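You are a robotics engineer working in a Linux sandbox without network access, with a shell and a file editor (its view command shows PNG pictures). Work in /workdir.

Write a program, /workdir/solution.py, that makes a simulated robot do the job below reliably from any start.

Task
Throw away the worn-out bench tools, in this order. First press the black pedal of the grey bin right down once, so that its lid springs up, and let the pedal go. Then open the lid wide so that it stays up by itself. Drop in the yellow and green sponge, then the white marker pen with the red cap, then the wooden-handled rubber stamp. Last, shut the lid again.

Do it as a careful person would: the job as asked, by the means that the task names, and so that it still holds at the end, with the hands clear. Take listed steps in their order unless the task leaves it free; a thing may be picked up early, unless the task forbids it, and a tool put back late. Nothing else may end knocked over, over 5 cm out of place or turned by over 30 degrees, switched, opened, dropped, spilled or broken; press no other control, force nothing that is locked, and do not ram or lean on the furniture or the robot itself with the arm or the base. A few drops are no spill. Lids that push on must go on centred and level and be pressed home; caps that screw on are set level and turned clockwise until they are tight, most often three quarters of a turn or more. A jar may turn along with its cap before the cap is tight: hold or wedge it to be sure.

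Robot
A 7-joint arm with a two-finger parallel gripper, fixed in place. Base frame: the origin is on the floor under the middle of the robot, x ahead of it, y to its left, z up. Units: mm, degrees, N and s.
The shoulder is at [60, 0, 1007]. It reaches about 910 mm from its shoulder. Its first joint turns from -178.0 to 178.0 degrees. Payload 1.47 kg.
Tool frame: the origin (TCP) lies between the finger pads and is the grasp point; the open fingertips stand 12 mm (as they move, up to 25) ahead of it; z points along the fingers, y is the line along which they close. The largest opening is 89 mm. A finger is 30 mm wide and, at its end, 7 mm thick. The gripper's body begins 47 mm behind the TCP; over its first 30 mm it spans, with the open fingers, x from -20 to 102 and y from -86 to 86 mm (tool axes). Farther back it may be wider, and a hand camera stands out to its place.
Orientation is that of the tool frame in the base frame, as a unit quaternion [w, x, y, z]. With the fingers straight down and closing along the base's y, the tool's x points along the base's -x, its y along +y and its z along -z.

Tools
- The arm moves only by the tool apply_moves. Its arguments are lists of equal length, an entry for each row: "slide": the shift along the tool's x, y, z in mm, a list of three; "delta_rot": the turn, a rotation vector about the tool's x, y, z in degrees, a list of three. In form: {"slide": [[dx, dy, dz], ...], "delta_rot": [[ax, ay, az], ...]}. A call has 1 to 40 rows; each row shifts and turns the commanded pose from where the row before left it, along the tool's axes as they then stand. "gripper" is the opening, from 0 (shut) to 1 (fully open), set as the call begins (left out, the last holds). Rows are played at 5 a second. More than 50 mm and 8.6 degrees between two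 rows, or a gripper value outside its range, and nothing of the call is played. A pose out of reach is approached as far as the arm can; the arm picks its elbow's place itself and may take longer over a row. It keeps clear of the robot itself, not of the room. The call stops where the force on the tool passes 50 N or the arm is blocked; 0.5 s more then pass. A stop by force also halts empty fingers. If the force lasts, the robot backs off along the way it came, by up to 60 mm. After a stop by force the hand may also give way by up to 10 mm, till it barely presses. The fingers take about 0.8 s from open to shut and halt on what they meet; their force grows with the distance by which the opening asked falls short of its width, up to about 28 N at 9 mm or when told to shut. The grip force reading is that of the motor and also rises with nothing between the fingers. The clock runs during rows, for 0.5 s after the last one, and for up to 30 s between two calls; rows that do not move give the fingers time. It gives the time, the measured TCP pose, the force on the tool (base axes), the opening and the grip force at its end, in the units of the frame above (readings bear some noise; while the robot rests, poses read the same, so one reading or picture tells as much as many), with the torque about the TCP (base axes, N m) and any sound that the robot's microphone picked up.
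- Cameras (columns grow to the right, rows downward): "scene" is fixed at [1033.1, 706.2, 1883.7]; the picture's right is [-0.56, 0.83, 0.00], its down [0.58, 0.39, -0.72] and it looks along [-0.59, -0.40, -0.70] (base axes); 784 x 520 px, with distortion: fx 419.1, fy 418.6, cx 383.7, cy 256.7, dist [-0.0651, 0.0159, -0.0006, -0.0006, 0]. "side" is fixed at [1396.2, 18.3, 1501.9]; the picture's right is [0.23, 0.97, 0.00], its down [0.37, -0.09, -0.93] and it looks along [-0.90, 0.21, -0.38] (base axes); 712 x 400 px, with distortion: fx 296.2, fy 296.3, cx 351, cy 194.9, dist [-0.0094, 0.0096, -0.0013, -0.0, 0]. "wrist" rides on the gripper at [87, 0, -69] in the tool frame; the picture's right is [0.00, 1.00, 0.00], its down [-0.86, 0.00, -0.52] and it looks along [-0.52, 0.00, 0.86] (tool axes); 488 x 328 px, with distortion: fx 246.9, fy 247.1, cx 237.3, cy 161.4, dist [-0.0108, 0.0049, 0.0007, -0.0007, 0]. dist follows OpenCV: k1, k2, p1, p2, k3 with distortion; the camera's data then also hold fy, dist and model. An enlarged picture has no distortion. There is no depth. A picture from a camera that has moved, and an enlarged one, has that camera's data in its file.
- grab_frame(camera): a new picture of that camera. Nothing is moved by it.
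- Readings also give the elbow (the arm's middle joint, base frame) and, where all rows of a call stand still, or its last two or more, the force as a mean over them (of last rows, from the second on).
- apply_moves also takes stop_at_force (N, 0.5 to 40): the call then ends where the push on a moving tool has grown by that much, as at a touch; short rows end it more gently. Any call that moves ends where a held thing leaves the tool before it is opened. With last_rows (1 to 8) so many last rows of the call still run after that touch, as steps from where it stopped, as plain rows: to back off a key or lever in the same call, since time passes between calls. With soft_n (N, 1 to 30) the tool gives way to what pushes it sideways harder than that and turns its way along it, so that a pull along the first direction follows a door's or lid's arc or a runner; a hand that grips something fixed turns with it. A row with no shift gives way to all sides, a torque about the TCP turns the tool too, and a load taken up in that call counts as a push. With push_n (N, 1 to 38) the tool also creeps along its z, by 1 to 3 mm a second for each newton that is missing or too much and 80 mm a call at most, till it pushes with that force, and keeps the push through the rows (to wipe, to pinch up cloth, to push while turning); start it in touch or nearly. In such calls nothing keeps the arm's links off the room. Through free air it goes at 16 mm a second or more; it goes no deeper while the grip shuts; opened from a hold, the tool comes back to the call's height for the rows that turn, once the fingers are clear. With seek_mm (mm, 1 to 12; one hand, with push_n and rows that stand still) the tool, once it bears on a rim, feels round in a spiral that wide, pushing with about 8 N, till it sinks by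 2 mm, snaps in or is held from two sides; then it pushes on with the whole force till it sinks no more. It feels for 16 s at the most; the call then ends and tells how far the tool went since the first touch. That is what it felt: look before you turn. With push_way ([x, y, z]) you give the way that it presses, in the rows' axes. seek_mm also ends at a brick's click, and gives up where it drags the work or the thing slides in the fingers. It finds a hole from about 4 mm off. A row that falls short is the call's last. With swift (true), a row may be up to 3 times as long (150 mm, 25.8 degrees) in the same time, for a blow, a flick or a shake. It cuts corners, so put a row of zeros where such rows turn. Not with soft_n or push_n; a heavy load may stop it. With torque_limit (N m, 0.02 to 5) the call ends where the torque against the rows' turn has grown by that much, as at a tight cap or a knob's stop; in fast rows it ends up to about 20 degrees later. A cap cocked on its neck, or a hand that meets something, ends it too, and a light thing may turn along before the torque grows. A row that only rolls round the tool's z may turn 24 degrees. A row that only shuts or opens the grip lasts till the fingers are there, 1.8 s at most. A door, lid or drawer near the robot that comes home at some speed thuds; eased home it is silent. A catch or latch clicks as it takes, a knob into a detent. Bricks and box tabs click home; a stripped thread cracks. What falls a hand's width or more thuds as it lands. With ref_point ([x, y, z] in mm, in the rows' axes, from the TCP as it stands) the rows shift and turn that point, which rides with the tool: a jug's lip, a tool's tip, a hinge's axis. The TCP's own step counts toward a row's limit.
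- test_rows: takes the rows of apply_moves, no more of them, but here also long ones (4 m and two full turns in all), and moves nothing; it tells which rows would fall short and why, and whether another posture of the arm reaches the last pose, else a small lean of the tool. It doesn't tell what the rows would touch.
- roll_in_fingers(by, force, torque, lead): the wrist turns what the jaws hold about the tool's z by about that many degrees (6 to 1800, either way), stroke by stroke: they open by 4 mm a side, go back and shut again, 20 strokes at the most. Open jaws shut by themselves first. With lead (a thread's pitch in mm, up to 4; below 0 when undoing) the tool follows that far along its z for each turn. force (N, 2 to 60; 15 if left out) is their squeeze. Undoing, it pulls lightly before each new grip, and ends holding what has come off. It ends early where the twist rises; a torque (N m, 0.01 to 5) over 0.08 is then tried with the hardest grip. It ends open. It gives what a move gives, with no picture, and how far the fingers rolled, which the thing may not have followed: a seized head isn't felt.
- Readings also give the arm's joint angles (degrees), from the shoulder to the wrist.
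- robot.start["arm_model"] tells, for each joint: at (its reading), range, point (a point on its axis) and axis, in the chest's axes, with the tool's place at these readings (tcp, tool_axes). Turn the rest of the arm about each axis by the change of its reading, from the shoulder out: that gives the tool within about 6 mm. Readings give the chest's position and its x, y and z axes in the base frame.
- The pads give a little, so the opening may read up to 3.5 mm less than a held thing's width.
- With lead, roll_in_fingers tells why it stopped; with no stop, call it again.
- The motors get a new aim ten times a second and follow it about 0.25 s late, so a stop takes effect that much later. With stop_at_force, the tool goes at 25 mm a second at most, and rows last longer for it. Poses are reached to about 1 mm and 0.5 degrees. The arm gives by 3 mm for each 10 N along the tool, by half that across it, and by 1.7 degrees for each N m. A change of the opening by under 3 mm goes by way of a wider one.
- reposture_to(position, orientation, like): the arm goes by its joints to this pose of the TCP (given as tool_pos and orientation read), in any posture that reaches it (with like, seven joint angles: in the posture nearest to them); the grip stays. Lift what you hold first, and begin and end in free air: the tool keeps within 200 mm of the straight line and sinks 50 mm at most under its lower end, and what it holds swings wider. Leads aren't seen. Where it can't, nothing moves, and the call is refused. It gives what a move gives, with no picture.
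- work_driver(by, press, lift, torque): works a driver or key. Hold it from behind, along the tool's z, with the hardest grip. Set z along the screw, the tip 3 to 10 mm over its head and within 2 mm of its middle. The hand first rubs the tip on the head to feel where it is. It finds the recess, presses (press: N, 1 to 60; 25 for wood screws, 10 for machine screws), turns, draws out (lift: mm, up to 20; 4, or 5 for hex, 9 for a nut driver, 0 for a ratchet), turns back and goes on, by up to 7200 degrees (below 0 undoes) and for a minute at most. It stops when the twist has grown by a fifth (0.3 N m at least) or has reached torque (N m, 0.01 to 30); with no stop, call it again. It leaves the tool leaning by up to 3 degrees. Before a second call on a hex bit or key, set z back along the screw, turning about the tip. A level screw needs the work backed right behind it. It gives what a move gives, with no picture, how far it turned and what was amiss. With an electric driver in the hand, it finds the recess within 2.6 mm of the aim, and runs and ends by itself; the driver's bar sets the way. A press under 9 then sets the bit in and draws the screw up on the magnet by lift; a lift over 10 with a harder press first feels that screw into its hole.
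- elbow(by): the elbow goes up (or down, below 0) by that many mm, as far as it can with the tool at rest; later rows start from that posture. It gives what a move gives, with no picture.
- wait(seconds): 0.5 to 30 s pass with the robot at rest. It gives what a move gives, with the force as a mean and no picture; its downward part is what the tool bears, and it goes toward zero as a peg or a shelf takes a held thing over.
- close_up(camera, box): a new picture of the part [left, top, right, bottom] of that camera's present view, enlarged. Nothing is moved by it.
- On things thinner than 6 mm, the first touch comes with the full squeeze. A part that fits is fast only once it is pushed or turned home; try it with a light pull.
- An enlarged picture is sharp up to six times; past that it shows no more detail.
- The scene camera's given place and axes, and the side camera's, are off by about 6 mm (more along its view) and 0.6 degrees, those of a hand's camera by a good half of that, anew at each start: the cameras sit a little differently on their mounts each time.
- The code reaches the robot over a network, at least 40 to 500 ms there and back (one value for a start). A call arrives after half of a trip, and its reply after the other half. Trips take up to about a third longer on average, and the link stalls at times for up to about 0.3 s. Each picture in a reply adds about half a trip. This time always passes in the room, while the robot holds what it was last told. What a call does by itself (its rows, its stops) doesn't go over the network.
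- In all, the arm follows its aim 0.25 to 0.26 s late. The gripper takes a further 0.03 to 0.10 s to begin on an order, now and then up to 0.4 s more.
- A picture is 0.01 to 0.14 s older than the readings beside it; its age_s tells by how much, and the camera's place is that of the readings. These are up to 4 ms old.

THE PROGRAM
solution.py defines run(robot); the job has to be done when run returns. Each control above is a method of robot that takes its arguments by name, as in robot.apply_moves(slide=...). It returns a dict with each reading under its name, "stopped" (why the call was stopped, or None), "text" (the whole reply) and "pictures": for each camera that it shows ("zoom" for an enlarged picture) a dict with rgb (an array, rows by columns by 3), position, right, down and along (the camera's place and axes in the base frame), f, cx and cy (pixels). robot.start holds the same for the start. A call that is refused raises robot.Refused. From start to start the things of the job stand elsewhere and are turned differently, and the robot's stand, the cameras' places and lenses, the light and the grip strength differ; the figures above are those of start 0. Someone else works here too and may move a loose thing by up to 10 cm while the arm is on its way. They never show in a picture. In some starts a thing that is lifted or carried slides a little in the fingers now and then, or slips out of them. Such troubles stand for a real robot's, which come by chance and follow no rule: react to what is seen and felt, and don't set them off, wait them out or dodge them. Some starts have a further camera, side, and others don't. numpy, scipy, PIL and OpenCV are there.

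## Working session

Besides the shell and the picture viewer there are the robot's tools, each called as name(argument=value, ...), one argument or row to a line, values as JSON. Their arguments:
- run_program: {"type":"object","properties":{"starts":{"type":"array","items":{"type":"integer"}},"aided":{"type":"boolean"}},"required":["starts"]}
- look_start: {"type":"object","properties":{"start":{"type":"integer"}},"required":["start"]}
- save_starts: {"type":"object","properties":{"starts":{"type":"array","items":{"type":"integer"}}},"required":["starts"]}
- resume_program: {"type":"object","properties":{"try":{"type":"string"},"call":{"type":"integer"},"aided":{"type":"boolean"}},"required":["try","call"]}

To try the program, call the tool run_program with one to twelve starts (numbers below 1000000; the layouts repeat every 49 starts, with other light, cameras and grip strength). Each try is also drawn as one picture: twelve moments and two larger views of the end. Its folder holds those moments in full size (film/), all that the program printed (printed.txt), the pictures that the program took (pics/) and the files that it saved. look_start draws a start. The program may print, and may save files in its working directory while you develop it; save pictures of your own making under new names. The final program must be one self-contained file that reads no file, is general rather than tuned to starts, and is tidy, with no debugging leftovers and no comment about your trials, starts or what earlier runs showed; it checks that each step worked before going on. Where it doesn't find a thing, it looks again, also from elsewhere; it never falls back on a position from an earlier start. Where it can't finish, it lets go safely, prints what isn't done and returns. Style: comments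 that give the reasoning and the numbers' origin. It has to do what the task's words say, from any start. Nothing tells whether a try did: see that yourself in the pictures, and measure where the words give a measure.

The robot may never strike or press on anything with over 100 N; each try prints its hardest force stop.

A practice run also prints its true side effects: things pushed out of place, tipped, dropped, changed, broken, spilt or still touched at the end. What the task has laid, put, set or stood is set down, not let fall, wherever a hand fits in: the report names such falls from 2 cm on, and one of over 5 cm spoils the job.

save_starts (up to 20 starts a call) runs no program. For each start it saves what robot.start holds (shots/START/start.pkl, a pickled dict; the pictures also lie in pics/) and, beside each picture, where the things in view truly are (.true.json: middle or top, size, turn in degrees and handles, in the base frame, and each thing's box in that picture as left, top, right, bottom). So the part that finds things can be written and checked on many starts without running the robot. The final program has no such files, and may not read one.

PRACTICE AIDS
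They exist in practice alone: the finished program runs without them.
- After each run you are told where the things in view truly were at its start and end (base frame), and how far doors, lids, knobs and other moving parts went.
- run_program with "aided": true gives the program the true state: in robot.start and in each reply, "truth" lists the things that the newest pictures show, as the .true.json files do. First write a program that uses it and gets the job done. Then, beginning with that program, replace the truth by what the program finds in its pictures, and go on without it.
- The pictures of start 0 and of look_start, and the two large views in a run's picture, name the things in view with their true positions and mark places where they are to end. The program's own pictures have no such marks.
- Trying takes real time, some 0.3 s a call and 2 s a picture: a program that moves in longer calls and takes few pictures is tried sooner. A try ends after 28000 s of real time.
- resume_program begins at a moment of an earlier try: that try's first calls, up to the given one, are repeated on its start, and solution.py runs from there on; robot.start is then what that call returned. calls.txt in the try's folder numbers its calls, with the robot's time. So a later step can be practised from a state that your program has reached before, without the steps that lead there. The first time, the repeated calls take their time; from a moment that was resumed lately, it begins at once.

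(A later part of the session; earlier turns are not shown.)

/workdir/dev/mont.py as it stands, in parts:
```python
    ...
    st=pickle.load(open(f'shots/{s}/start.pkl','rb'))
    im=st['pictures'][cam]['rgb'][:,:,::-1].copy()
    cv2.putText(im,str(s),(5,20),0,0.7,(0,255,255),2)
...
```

View /workdir/dev/m1.png

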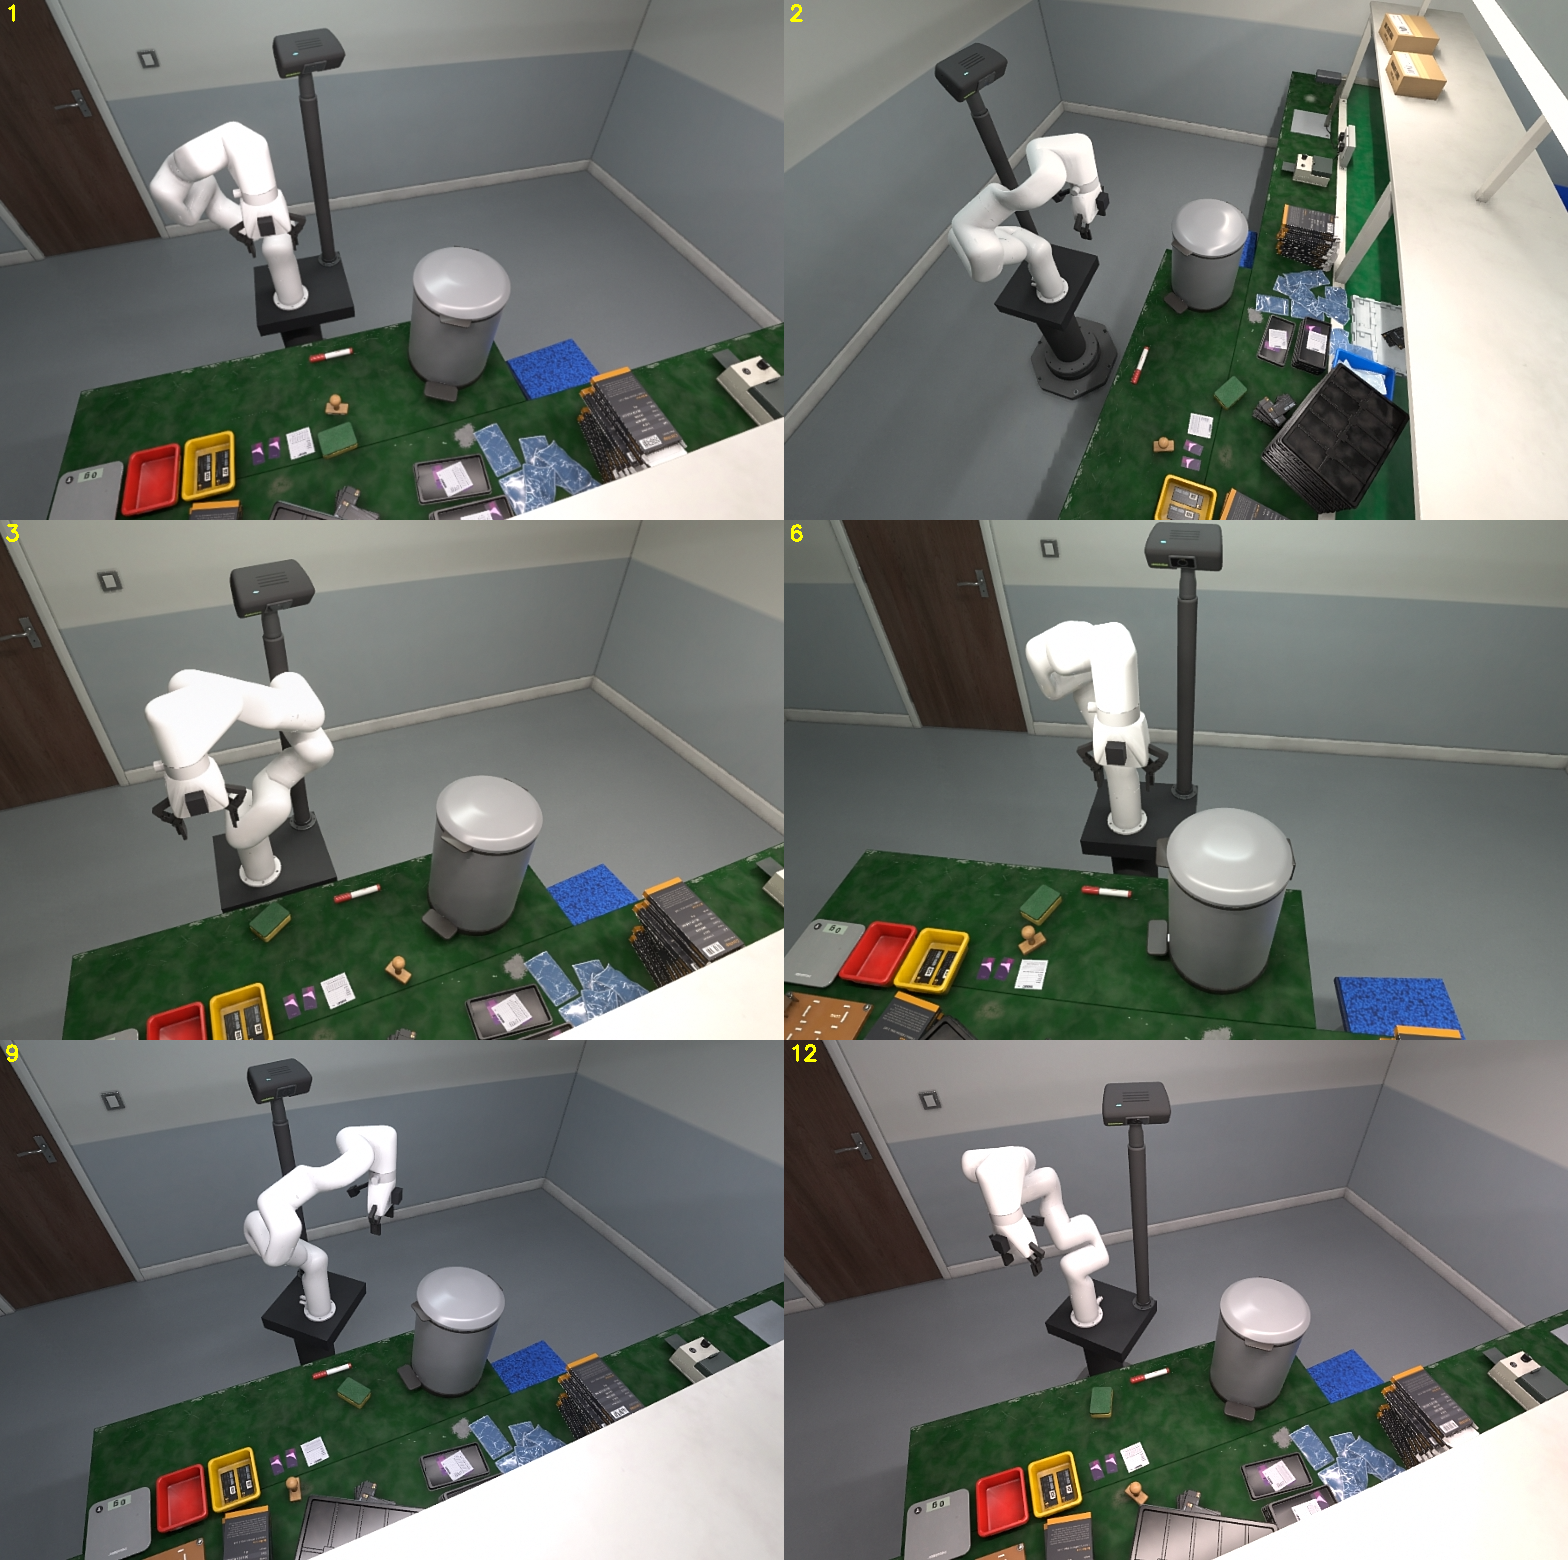

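View /workdir/dev/m2.png

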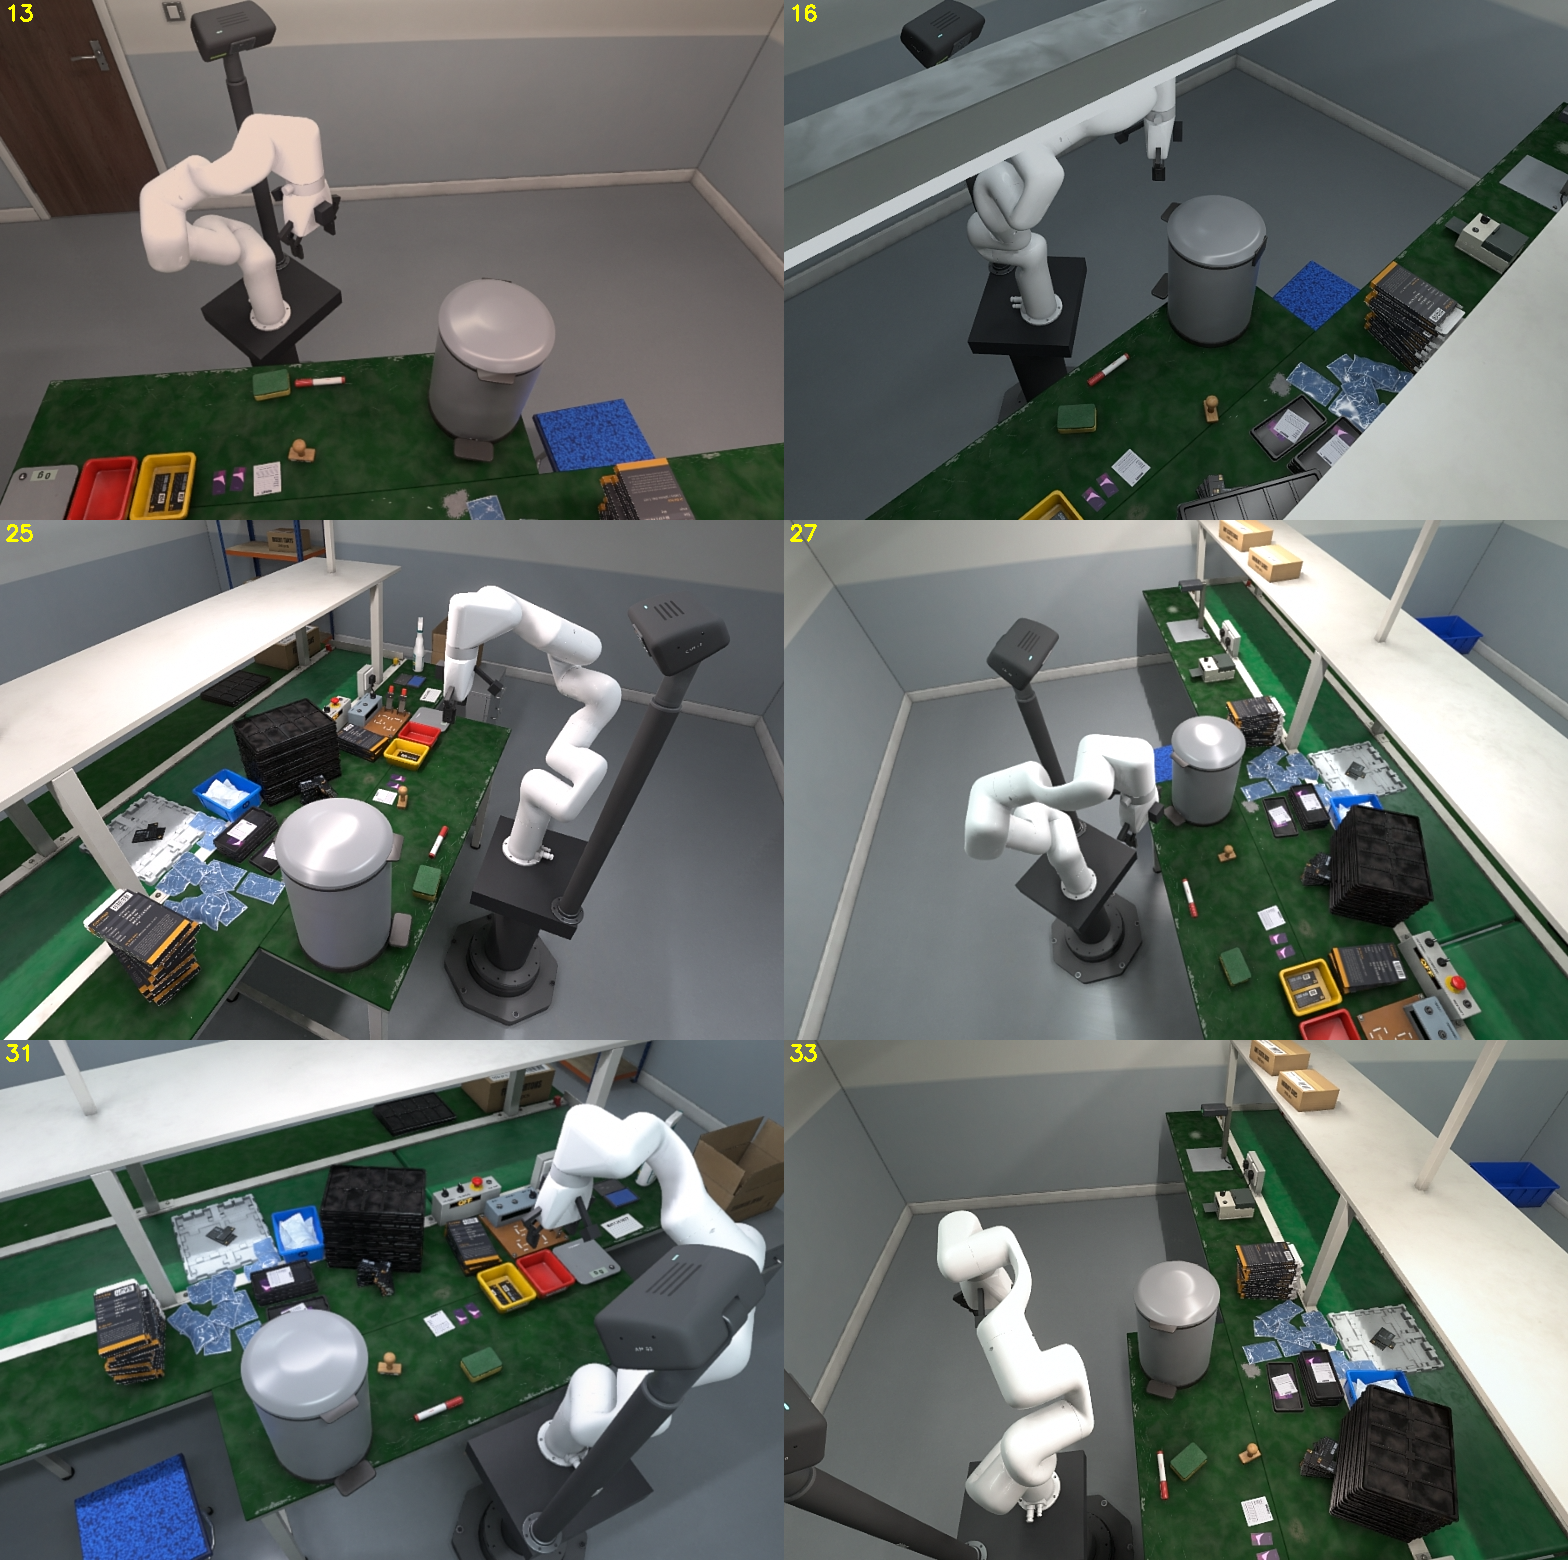

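View /workdir/dev/m3.png

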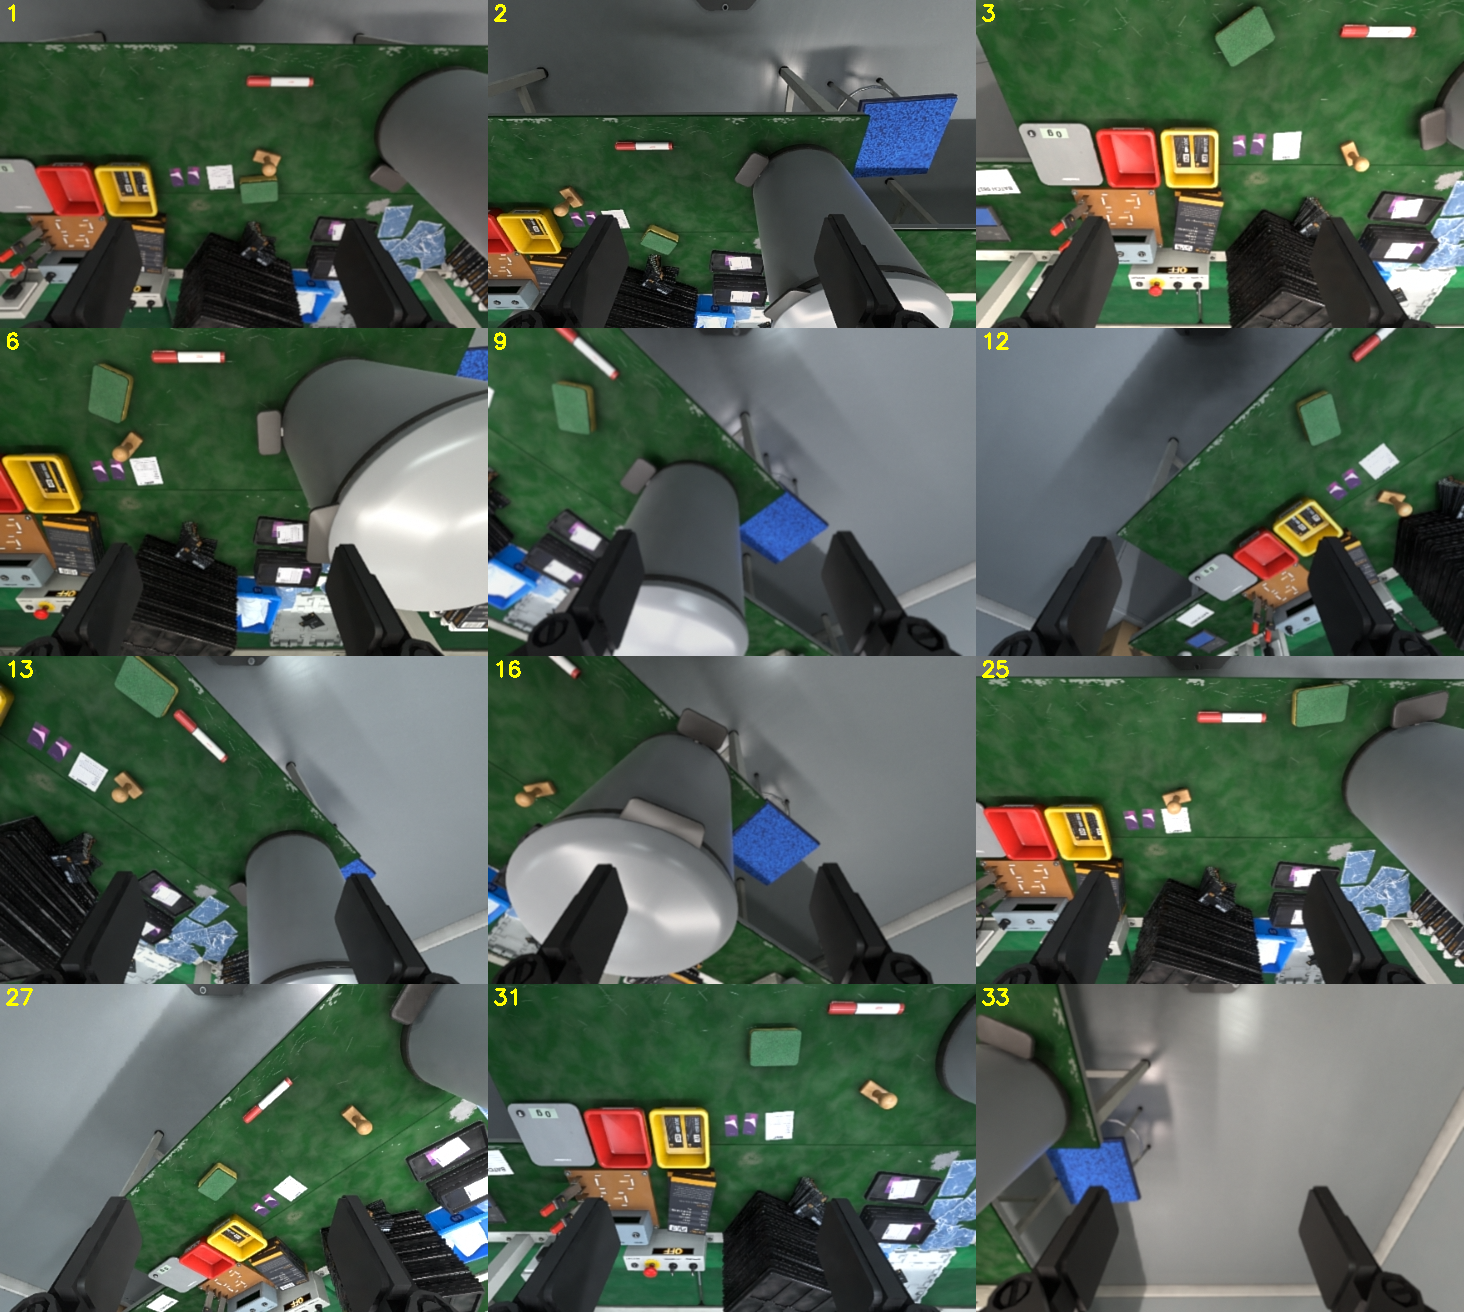

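```bash
cd /workdir && cat > dev/base0.py <<'E'
import numpy as np, pickle, json
from scipy.spatial.transform import Rotation as Rot
np.set_printoptions(precision=1,suppress=True,linewidth=200)
Z=np.array([0,0,1.])
def unit(v): v=np.asarray(v,float); return v/np.linalg.norm(v)
def frame(z,x):
    z=unit(z); x=unit(np.asarray(x,float)-z*np.dot(x,z)); return np.column_stack([x,np.cross(z,x),z])
def q2R(q): return Rot.from_quat([q[1],q[2],q[3],q[0]]).as_matrix()
def R2q(R): q=Rot.from_matrix(R).as_quat(); return [float(q[3]),float(q[0]),float(q[1]),float(q[2])]
class Kin:
    def __init__(s,st):
        m=st['arm_model']; c=np.array(st['chest position'])
        s.at=np.array(m['at']); s.P=np.array(m['point'])+c; s.A=np.array([unit(a) for a in m['axis']])
        s.tcp=np.array(m['tcp'])+c; s.R=np.array(m['tool_axes']).T; s.lo,s.hi=np.array(m['range']).T
    def fk(s,q):
        R=np.eye(3); t=np.zeros(3); P=[];A=[]
        for i in range(7):
            p=R@s.P[i]+t; a=R@s.A[i]; P.append(p);A.append(a)
            D=Rot.from_rotvec(a*np.radians(q[i]-s.at[i])).as_matrix()
            R=D@R; t=D@(t-p)+p
        return R@s.tcp+t,R@s.R,np.array(P),np.array(A)
    def ik(s,p,R,q):
        q=np.array(q,float)
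        for k in range(100):
            p0,R0,P,A=s.fk(q)
            e=np.r_[(p-p0)/300,Rot.from_matrix(R@R0.T).as_rotvec()]
            if np.linalg.norm(e)<1e-4: break
            J=np.vstack([np.cross(A,p0-P).T/300,A.T])
            d=J.T@np.linalg.solve(J@J.T+1e-3*np.eye(6),e)
            d*=min(1,0.3/np.abs(d).max())
            q=np.clip(q+np.degrees(d),s.lo,s.hi)
        return q,np.linalg.norm(e)
class Arm:
    def __init__(s,robot):
        s.r=robot; s.T={}; s.take(robot.start)
        if 'arm_model' in robot.start: s.k=Kin(robot.start)
    def take(s,r,tag=None):
        s.last=r
        if 'tool_pos' in r:
            s.p=np.array(r['tool_pos']); s.R=q2R(r['orientation']); s.q=np.array(r['joint angles'])
        for t in r.get('truth') or []: s.T[t['name']]=t
        if tag: print(tag,'t',r.get('time'),'p',s.p,'F',r.get('contact_force'),'w',r.get('grip_width'),r.get('grip_force'),'q',s.q,'stop',r['stopped'],list(r['pictures']),[ (k,v) for k,v in r.items() if 'sound' in k],s.T.get('pedal',{}).get('now'),s.T.get('pedal bin lid',{}).get('now'))
        return r
    def rows(s,poses,step=40,ang=7.5):
        p,R=s.p,s.R; S=[];D=[]
        for p1,R1 in poses:
            rv=Rot.from_matrix(R.T@R1).as_rotvec()
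            n=max(1,int(np.ceil(max(np.linalg.norm(p1-p)/step,np.degrees(np.linalg.norm(rv))/ang))))
            for i in range(n):
                Ri=R@Rot.from_rotvec(rv*i/n).as_matrix()
                S.append((Ri.T@(p1-p)/n).tolist()); D.append(np.degrees(rv/n).tolist())
            p,R=p1,R1
        return S,D
    def go(s,poses,tag='go',step=40,ang=7.5,**kw):
        S,D=s.rows(poses,step,ang)
        for i in range(0,len(S),40):
            r=s.take(s.r.apply_moves(slide=S[i:i+40],delta_rot=D[i:i+40],**kw),tag)
            if r['stopped']: break
        return r
E
cat dev/base0.py > solution.py; cat >> solution.py <<'E'
def run(robot):
    a=Arm(robot); T=a.T
    print(robot.start['truth'])
    ax=np.array(T['pedal']['axis']); ped=np.array(T['pedal']['handles'][0]); f=unit((ped-np.array(T['pedal']['pivot']))*[1,1,0])
    c=ped-152*f; c[2]=760
    b=T['pedal bin lid'].get('box')
    r=robot.close_up(camera='scene',box=[340,230,520,400]); print(r['text'],{k:(v if k!='rgb' else v.shape) for k,v in r['pictures']['zoom'].items()})
    r=robot.close_up(camera='side',box=[330,160,440,280])
    t=np.radians(25)
    R=frame(-Z*np.cos(t)-f*np.sin(t),f)
    p=c+f*300+Z*400
    q,e=a.k.ik(p,R,[20,-10,0,70,0,80,90]); print(q,e)
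    r=a.take(robot.reposture_to(position=p.tolist(),orientation=R2q(R),like=q.tolist()),'repo'); print(r['text'])
    r=a.take(robot.grab_frame(camera='wrist'),'grab'); print(r['text'])
    tip=ped+f*3
    pre=tip-R[:,2]*25+Z*15
    S,D=a.rows([(pre-R[:,2]*100,R),(pre,R)])
    r=robot.test_rows(slide=S,delta_rot=D); print({k:v for k,v in r.items() if k!='truth'})
    r=robot.test_rows(slide=[[0,0,100],[0,900,0]],delta_rot=[[0,0,170],[0,0,0]]); print({k:v for k,v in r.items() if k!='truth'})
    r=a.go([(pre-R[:,2]*100,R)],'pre1'); print(r['text'])
    a.take(robot.grab_frame(camera='wrist'))
    a.go([(pre,R)],'pre',gripper=0,step=15)
    a.take(robot.grab_frame(camera='wrist'))
    robot.close_up(camera='side',box=[290,160,440,280])
    for i in range(14):
        r=a.take(robot.apply_moves(slide=[(R.T@(-Z*4)).tolist()],delta_rot=[[0,0,0]],stop_at_force=25))
        a.take(robot.grab_frame(camera='scene'))
        a.take(r|{'truth':None},'press')
        if 'sound' in r['text'] or i==0: print(r['text'])
        if r['stopped'] or r['contact_force'][2]>35: break
    robot.close_up(camera='side',box=[290,100,440,280])
    a.go([(pre,R)],'up',step=10)
    a.take(robot.grab_frame(camera='scene'),'g')
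    a.go([(pre-R[:,2]*100,R),(p,R)],'up')
    a.take(robot.grab_frame(camera='scene'),'g')
    a.take(robot.grab_frame(camera='wrist'))
    robot.wait(seconds=10)
    a.take(robot.grab_frame(camera='scene'),'g')
    robot.close_up(camera='side',box=[290,100,440,280])
    robot.close_up(camera='scene',box=[340,180,520,400])
E
```

```text
(no output)
```

run_program(
  starts=[0],
  aided=true,
)

```text
start 0: the program ran to its end; ended at 45 s after 49 calls; force stops 0; side effects: none; picture: runs/003_start0/film.png
truly, at the start (base frame, mm): pedal middle [426.0, 274.0, 799.0], turned to -0.0 degrees (shut 0.0, open 6.0); pedal bin lid middle [380.0, 415.0, 1123.0], turned to -0.0 degrees (shut 0.0, open 94.0); sponge middle [742.0, 61.0, 776.0]; marker pen middle [502.0, 148.0, 769.0], turned -45.0 degrees; rubber stamp middle [787.0, 327.0, 799.0], turned -75.0 degrees
truly, at the end (base frame, mm): pedal middle [426.0, 274.0, 799.0], turned to -0.0 degrees (shut 0.0, open 6.0); pedal bin lid middle [380.0, 416.0, 1123.0], turned to -0.0 degrees (shut 0.0, open 94.0); sponge middle [742.0, 61.0, 776.0]; marker pen middle [502.0, 148.0, 769.0], turned -45.0 degrees; rubber stamp middle [787.0, 327.0, 799.0], turned -75.0 degrees; pedal bin middle [380.0, 417.0, 932.0], turned 18.0 degrees
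truly, parts that move: pedal turns from 0 (shut) to 6 (open) degrees: -0 at the start, -0 to 6.5 on the way, -0 at the end; pedal bin lid turns from 0 (shut) to 94 (open) degrees: -0 at the start, -0 to 68.3 on the way, -0 at the end
[[1.0, 0.0, 0.0], [0.0, 1.0, 0.0], [0.0, 0.0, 1.0]]
press t 13.5 p [429.3 259.7 834.6] F [-0.1, -0.1, 0.3] w 0.1 21.0 q [ 32.2   7.7  -5.7 133.8  40.3  41.8  67.7] stop None [] [] -0.0 -0.0
press t 14.7 p [429.2 259.8 832.2] F [-2.1, -1.5, 4.9] w 0.1 22.4 q [ 32.2   8.   -5.6 133.9  40.6  41.5  67.4] stop None [] [] 0.0 -0.0
press t 15.9 p [429.1 259.8 832.1] F [-3.9, -1.1, 12.0] w 0.1 21.8 q [ 32.1   8.   -5.6 133.9  40.7  41.4  67.2] stop None [] [] 0.0 0.0
press t 17.1 p [429.3 259.7 828.9] F [-4.8, -3.5, 13.4] w 0.1 22.3 q [ 32.1   8.5  -5.5 133.9  41.1  41.   66.7] stop None [] [] 0.8 8.0
press t 18.2 p [429.4 259.7 824. ] F [-4.7, -2.4, 12.6] w 0.1 22.2 q [ 32.    9.2  -5.3 134.   41.8  40.5  65.9] stop None [] [] 1.8 19.2
press t 19.4 p [429.3 259.6 820.2] F [-5.5, -2.3, 10.6] w 0.1 22.1 q [ 32.    9.8  -5.2 134.   42.3  40.1  65.4] stop None [] [] 2.7 28.1
press t 20.6 p [429.3 259.7 815.2] F [-4.7, -2.2, 10.7] w 0.1 21.3 q [ 31.9  10.5  -5.  134.   43.   39.5  64.7] stop None [] [] 3.8 39.8
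press t 21.8 p [429.3 260.1 810.3] F [-5.6, -0.6, 7.9] w 0.1 21.8 q [ 31.8  11.2  -4.8 134.   43.7  39.1  63.8] stop None [] [] 4.8 50.9
press t 23.0 p [429.2 260.1 806.2] F [-3.8, 1.1, 7.8] w 0.1 21.9 q [ 31.7  11.8  -4.7 133.9  44.3  38.6  63.3] stop None [] [] 5.8 60.7
press t 24.2 p [429.3 260.5 802.4] F [-3.6, 0.1, 8.6] w 0.1 21.9 q [ 31.7  12.4  -4.5 133.9  44.7  38.2  62.8] stop None [] [] 6.5 68.2
press t 25.4 p [429.3 260.5 802.2] F [-8.2, -1.7, 18.5] w 0.1 22.4 q [ 31.7  12.5  -4.5 133.8  44.7  38.2  62.8] stop None [] [] 6.5 68.2
press t 26.5 p [429.3 260.5 802.2] F [-9.5, -2.2, 25.8] w 0.1 22.7 q [ 31.6  12.4  -4.4 133.9  44.9  38.1  62.6] stop None [] [] 6.5 68.3
press t 27.7 p [429.3 260.5 802.1] F [-12.7, -2.6, 34.2] w 0.1 21.6 q [ 31.6  12.5  -4.4 133.9  44.9  38.1  62.5] stop None [] [] 6.5 68.3
up t 29.8 p [429.6 257.2 825.7] F [1.0, -0.3, 0.3] w 0.1 21.1 q [ 31.6   8.8  -5.2 134.2  41.4  40.7  66. ] stop None [] [] 1.5 44.4
g t None p [429.6 257.2 825.7] F None w None None q [ 31.6   8.8  -5.2 134.2  41.4  40.7  66. ] stop None ['scene'] [] 1.5 29.0
up t 32.8 p [ 473.3  130.6 1162.5] F [0.0, 0.2, 0.0] w 0.1 21.3 q [ 20.1  -4.5 -15.6  92.3  23.3  97.3  79.2] stop None [] [] -0.0 -0.0
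g t None p [ 473.3  130.6 1162.5] F None w None None q [ 20.1  -4.5 -15.6  92.3  23.3  97.3  79.2] stop None ['scene'] [] -0.0 -0.0
g t None p [ 473.3  130.6 1162.5] F None w None None q [ 20.1  -4.5 -15.6  92.3  23.3  97.3  79.2] stop None ['scene'] [] -0.0 -0.0
```

```bash
cd /workdir; ls runs/003_start0 runs/003_start0/pics runs/003_start0/film; head -c 6000 runs/003_start0/printed.txt; head -20 runs/003_start0/calls.txt
```

```text
runs/003_start0:
calls.txt
film
film.png
pics
printed.txt
solution.py

runs/003_start0/film:
00_0s.png
01_11s.png
02_14s.png
03_16s.png
04_18s.png
05_21s.png
06_22s.png
07_24s.png
08_27s.png
09_30s.png
10_44s.png
11_45s.png

runs/003_start0/pics:
000_scene.json
000_scene.png
000_side.json
000_side.png
000_wrist.json
000_wrist.png
001_zoom.json
001_zoom.png
002_zoom.json
002_zoom.png
005_wrist.json
005_wrist.png
009_wrist.json
009_wrist.png
012_wrist.json
012_wrist.png
013_zoom.json
013_zoom.png
015_scene.json
015_scene.png
017_scene.json
017_scene.png
019_scene.json
019_scene.png
021_scene.json
021_scene.png
023_scene.json
023_scene.png
025_scene.json
025_scene.png
027_scene.json
027_scene.png
029_scene.json
029_scene.png
031_scene.json
031_scene.png
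033_scene.json
033_scene.png
035_scene.json
035_scene.png
037_scene.json
037_scene.png
039_scene.json
039_scene.png
041_scene.json
041_scene.png
042_zoom.json
042_zoom.png
044_scene.json
044_scene.png
046_scene.json
046_scene.png
047_wrist.json
047_wrist.png
050_scene.json
050_scene.png
051_zoom.json
051_zoom.png
052_zoom.json
052_zoom.png
[{'name': 'pedal', 'centre': [426.0, 274.0, 799.0], 'handles': [[426.0, 271.0, 804.0]], 'moves': 'turns', 'axis': [0.95, 0.31, 0.0], 'pivot': [351.0, 507.0, 796.0], 'now': -0.0, 'shut_open': [0.0, 6.0]}, {'name': 'pedal bin lid', 'centre': [380.0, 415.0, 1123.0], 'handles': [[422.0, 286.0, 1111.0]], 'moves': 'turns', 'axis': [-0.95, -0.31, 0.0], 'pivot': [342.0, 536.0, 1109.0], 'now': -0.0, 'shut_open': [0.0, 94.0]}, {'name': 'sponge', 'centre': [742.0, 61.0, 776.0], 'corners': [[795.0, 74.0, 763.0], [750.0, 114.0, 763.0], [690.0, 48.0, 789.0], [735.0, 7.0, 763.0]], 'top_z': 792.0}, {'name': 'marker pen', 'centre': [502.0, 148.0, 769.0], 'size': [135.0, 20.0, 18.0], 'yaw': -45.0, 'tilt': 0, 'foot_top_z': [760.0, 778.0]}, {'name': 'rubber stamp', 'centre': [787.0, 327.0, 799.0], 'size': [62.0, 32.0, 78.0], 'yaw': -75.0, 'tilt': 0, 'foot_top_z': [760.0, 838.0], 'handles': [[787.0, 327.0, 821.0]]}]
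3.02 times; it has an f, cx and cy of its own {'position': array([1033.1,  706.2, 1883.7]), 'right': array([-0.6,  0.8,  0. ]), 'down': array([ 0.6,  0.4, -0.7]), 'along': array([-0.6, -0.4, -0.7]), 'f': 1263.7, 'cx': 249.7, 'cy': 81.1, 'age_s': 0.078, 'rgb': (521, 784, 3)}
[ 18.3  -5.  -13.8  93.4  23.3  96.9  78.7] 9.223360328330971e-06
repo t 5.7 p [ 470.9  130.  1160.4] F [0.1, -0.2, -0.6] w 89.0 0.0 q [ 24.7  -5.2 -19.7  93.4  22.7  96.6  79.1] stop None [] [] -0.0 -0.0
time: 5.7
tool_pos: [470.9, 130.0, 1160.4]
orientation: [-0.128, 0.789, -0.576, -0.174]
contact_force: [0.1, -0.2, -0.6]
moment: [0.02, -0.05, 0.01]
grip_width: 89.0
grip_force: 0.0
joint angles: [24.7, -5.2, -19.7, 93.4, 22.7, 96.6, 79.1]
elbow: [87.9, -6.3, 1303.1]
chest position: [-0.0, 0.0, 1007.1]
chest axes: [[1.0, 0.0, 0.0], [0.0, 1.0, 0.0], [0.0, 0.0, 1.0]]
grab t None p [ 470.9  130.  1160.4] F None w None None q [ 24.7  -5.2 -19.7  93.4  22.7  96.6  79.1] stop None ['wrist'] [] -0.0 -0.0
taken
{'stopped': None, 'text': 'every row is in reach', 'every row is in reach': '', 'pictures': {}}
{'stopped': None, 'text': 'would fall short: row 1, 2 (row 1: joint 7 at its end (1 is at the shoulder); short by 19.0 mm and 34.0 degrees; no clear posture reaches the last pose from here)', 'would fall short': 'row 1, 2 (row 1: joint 7 at its end (1 is at the shoulder); short by 19.0 mm and 34.0 degrees; no clear posture reaches the last pose from here)', 'pictures': {}}
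pre1 t 8.5 p [443.6 217.2 930.9] F [0.3, 0.5, 0.8] w 89.0 0.0 q [ 29.1  -3.2 -10.4 129.2  29.4  57.3  74.5] stop None [] [] -0.0 -0.0
time: 8.5
tool_pos: [443.6, 217.2, 930.9]
orientation: [-0.126, 0.787, -0.578, -0.176]
contact_force: [0.3, 0.5, 0.8]
moment: [0.03, 0.04, 0.01]
grip_width: 89.0
grip_force: 0.0
joint angles: [29.1, -3.2, -10.4, 129.2, 29.4, 57.3, 74.5]
elbow: [94.0, 6.2, 1304.5]
joints allow a turn about the tool's z of: [100.0, -250.0]
chest position: [-0.0, 0.0, 1007.1]
chest axes: [[1.0, 0.0, -0.0001], [0.0, 1.0, 0.0], [0.0001, 0.0, 1.0]]
pre t 10.9 p [429.3 259.2 842.8] F [-0.3, -0.7, 0.1] w 0.1 20.8 q [ 32.2   6.6  -6.  133.7  39.2  42.9  68.8] stop None [] [] -0.0 -0.0
press t 12.3 p [428.9 259.9 839.1] F [0.0, -0.8, 0.4] w 0.1 20.5 q [ 32.3   7.1  -5.8 133.8  39.7  42.4  68.3] stop None [] [] -0.0 -0.0
time: 12.3
tool_pos: [428.9, 259.9, 839.1]
orientation: [-0.128, 0.788, -0.576, -0.176]
contact_force: [0.0, -0.8, 0.4]
moment: [0.0, -0.03, 0.0]
grip_width: 0.1
grip_force: 20.5
joint angles: [32.3, 7.1, -5.8, 133.8, 39.7, 42.4, 68.3]
elbow: [136.4, 43.3, 1290.8]
joints allow a turn about the tool's z of: [110.0, -240.0]
chest position: [-0.0, 0.0, 1007.1]
chest axes: [[1.0, 0.0, 0.0], [0.0, 1.0, 0.0], [0.0, 0.0, 1.0]]
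press t 13.5 p [429.3 259.7 834.6] F [-0.1, -0.1, 0.3] w 0.1 21.0 q [ 32.2   7.7  -5.7 133.8  40.3  41.8  67.7] stop None [] [] -0.0 -0.0
press t 14.7 p [429.2 259.8 832.2] F [-2.1, -1.5, 4.9] w 0.1 22.4 q [ 32.2   8.   -5.6 133.9  40.6  41.5  67.4] stop None [] [] 0.0 -0.0
press t 15.9 p [429.1 259.8 832.1] F [-3.9, -1.1, 12.0] w 0.1 21.8 q [ 32.1   8.   -5.6 133.9  40.7  41.4  67.2] stop None [] [] 0.0 0.0
press t 17.1 p [429.3 259.7 828.9] F [-4.8, -3.5, 13.4] w 0.1 22.3 q [ 32.1   8.5  -5.5 133.9  41.1  41.   66.7] stop None [] [] 0.8 8.0
press t 18.2 p [429.4 259.7 824. ] F [-4.7, -2.4, 12.6] w 0.1 22.2 q [ 32.    9.2  -5.3 134.   41.8  40.5  65.9] stop None [] [] 1.8 19.2
press t 19.4 p [429.3 259.6 820.2] F [-5.5, -2.3, 10.6] w 0.1 22.1 q [ 32.    9.8  -5.2 134.   42.3  40.1  65.4] stop None [] [] 2.7 28.1
press t 20.6 p [429.3 259.7 815.2] F [-4.7, -2.2, 10.7] w 0.1 21.3 q [ 31.9  10.5  -5.  134.   43.   39.5  64.7] stop None [] [] 3.8 39.8
press t 21.8 p [429.3 260.1 810.3] F [-5.6, -0.6, 7.9] w 0.1 21.8 q [ 31.8  11.2  -4.8 134.   43.7  39.1  63.8] stop None [] [] 4.8 50.9
press t 23.0 p [429.2 260.1 806.2] F [-3.8, 1.1, 7.8] w 0.1 21.9 q [ 31.7  11.8  -4.7 133.9  44.3  38.6  63.3] stop None [] [] 5.8 60.7
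press t 24.2 p [429.3 260.5 802.4] F [-3.6, 0.1, 8.6] w 0.1 21.9 q [ 31.7  12.4  -4.5 133.9  44.7  38.2  62.8] stop None [] [] 6.5 68.2
press t 25.4 p [429.3 260.5 802.2] F [-8.2, -1.7, 18.5] w 0.1 22.4 q [ 31.7  12.5  -4.5 133.8  44.7  38.2  62.8] stop None [] [] 6.5 68.2
press t 26.5 p [429.3 260.5 802.2] F [-9.5, -2.2, 25.8] w 0.1 22.7 q [ 31.6  12.4  -4.4 133.9  44.9  38.1  62.6] stop None [] [] 6.5 68.3
press t 27.7 p [429.3 260.5 802.1] F [-12.7, -2.6, 34.2] w 0.1 21.6 q [ 31.6  12.5  -4.4 133.9  44.9  38.1  62.5] stop None [] [] 6.5 68.3
up t 29.8 p [429.6 257.2 825.7] F [1.0, -0.3, 0.3] w 0.1 21.1 q [ 31.6   8.8  -5.2 134.2  41.4  40.7  66. ] stop None [] [] 1.5 44.4
g t None p [429.6 257.2 825.7] F None w None None q [ 31.6   8.8  -5.2 134.2  41.4  40.7  66. ] stop None ['scene'] [] 1.5 29.0
up t 32.8 p [ 473.3  130.6 1162.5] F [0.0, 0.2, 0.0] w 0.1 21.3 q [ 20.1  -4.5 -15.6  92.3  23.3  97.3  79.2] stop None [] [] -0.0 -0.0
g t None p [ 473.3  130.6 1162.5] F None w None None q [ 20.1  -4.5 -15.6  92.3  23.3  97.3  79.2] stop None ['scene'] [] -0.0 -0.0
g t None p [ 473.3  130.6 1162.5] F None w None None 1 0.2 s close_up
2 0.4 s close_up
3 5.7 s reposture_to
4 5.9 s grab_frame
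5 6.2 s test_rows
6 6.4 s test_rows
7 8.5 s apply_moves
8 8.7 s grab_frame
9 10.9 s apply_moves
10 11.0 s grab_frame
11 11.3 s close_up
12 12.3 s apply_moves
13 12.5 s grab_frame
14 13.5 s apply_moves
15 13.7 s grab_frame
16 14.7 s apply_moves
17 14.9 s grab_frame
18 15.9 s apply_moves
19 16.1 s grab_frame
20 17.1 s apply_moves
```

View /workdir/runs/003_start0/film.png

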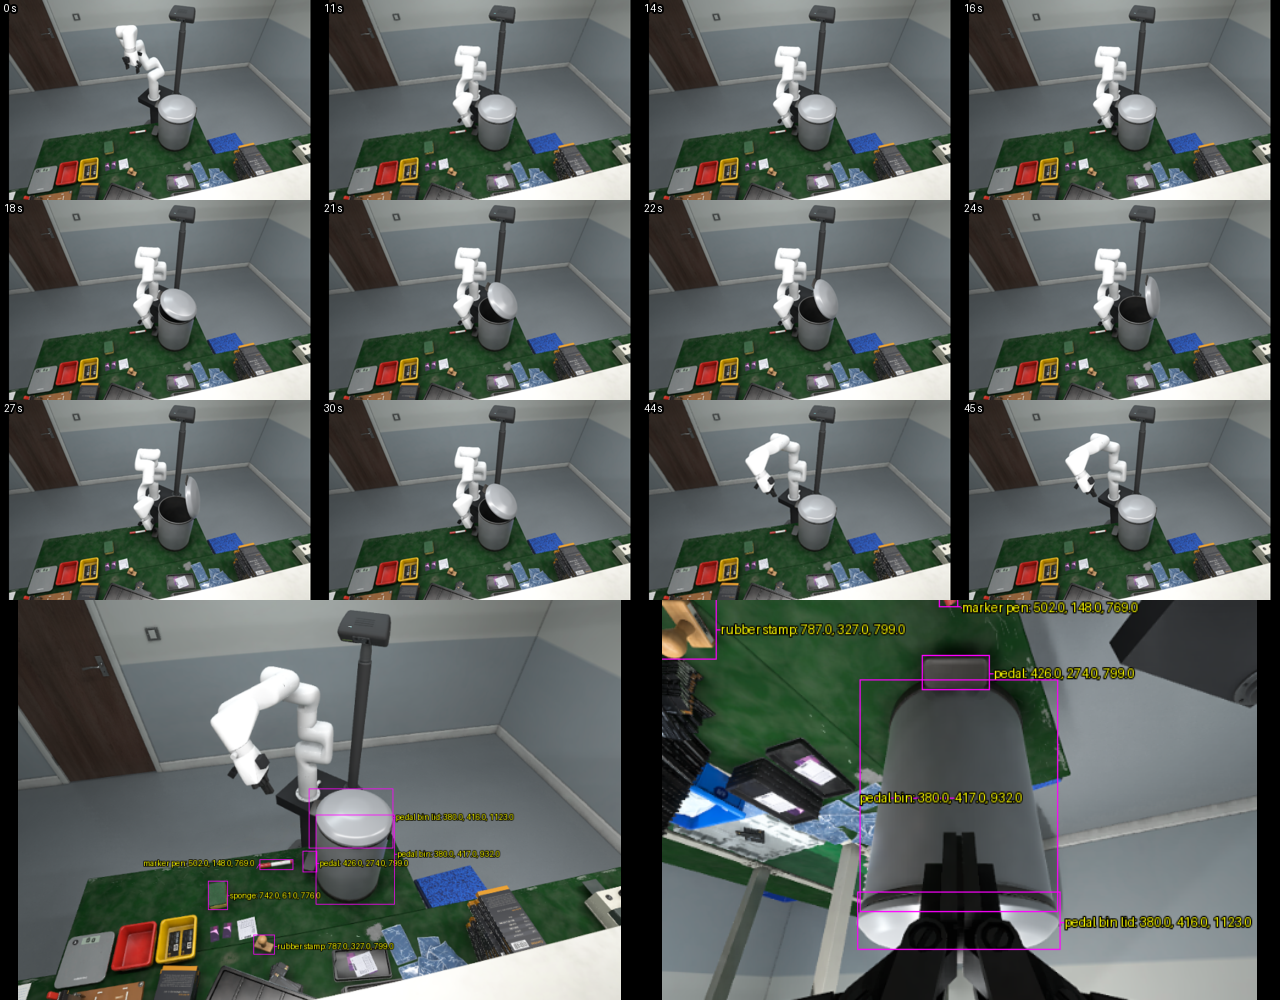

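```bash
cd /workdir && cat > dev/mp.py <<'E'
import sys,numpy as np,cv2,os
out=sys.argv[1]; cols=int(sys.argv[2]); W=int(sys.argv[3]); ims=[]
for f in sys.argv[4:]:
    im=cv2.imread(f); 
    if im is None: continue
    s=W/im.shape[1]; im=cv2.resize(im,None,fx=s,fy=s,interpolation=cv2.INTER_AREA if s<1 else cv2.INTER_CUBIC)
    p=f.split('/'); cv2.putText(im,(p[1] if len(p)>2 else '')+' '+p[-1][:-4],(5,15),0,0.45,(0,255,255),1); ims.append(im)
h=max(i.shape[0] for i in ims); w=max(i.shape[1] for i in ims)
M=np.zeros(((len(ims)+cols-1)//cols*h,cols*w,3),np.uint8)
for k,i in enumerate(ims): M[k//cols*h:k//cols*h+i.shape[0],k%cols*w:k%cols*w+i.shape[1]]=i
cv2.imwrite(out,M)
E
R=runs/003_start0/pics; python3 dev/mp.py dev/m.png 2 784 $R/001_zoom.png $R/002_zoom.png $R/013_zoom.png $R/042_zoom.png $R/009_wrist.png $R/012_wrist.png
```

```text
(no output)
```

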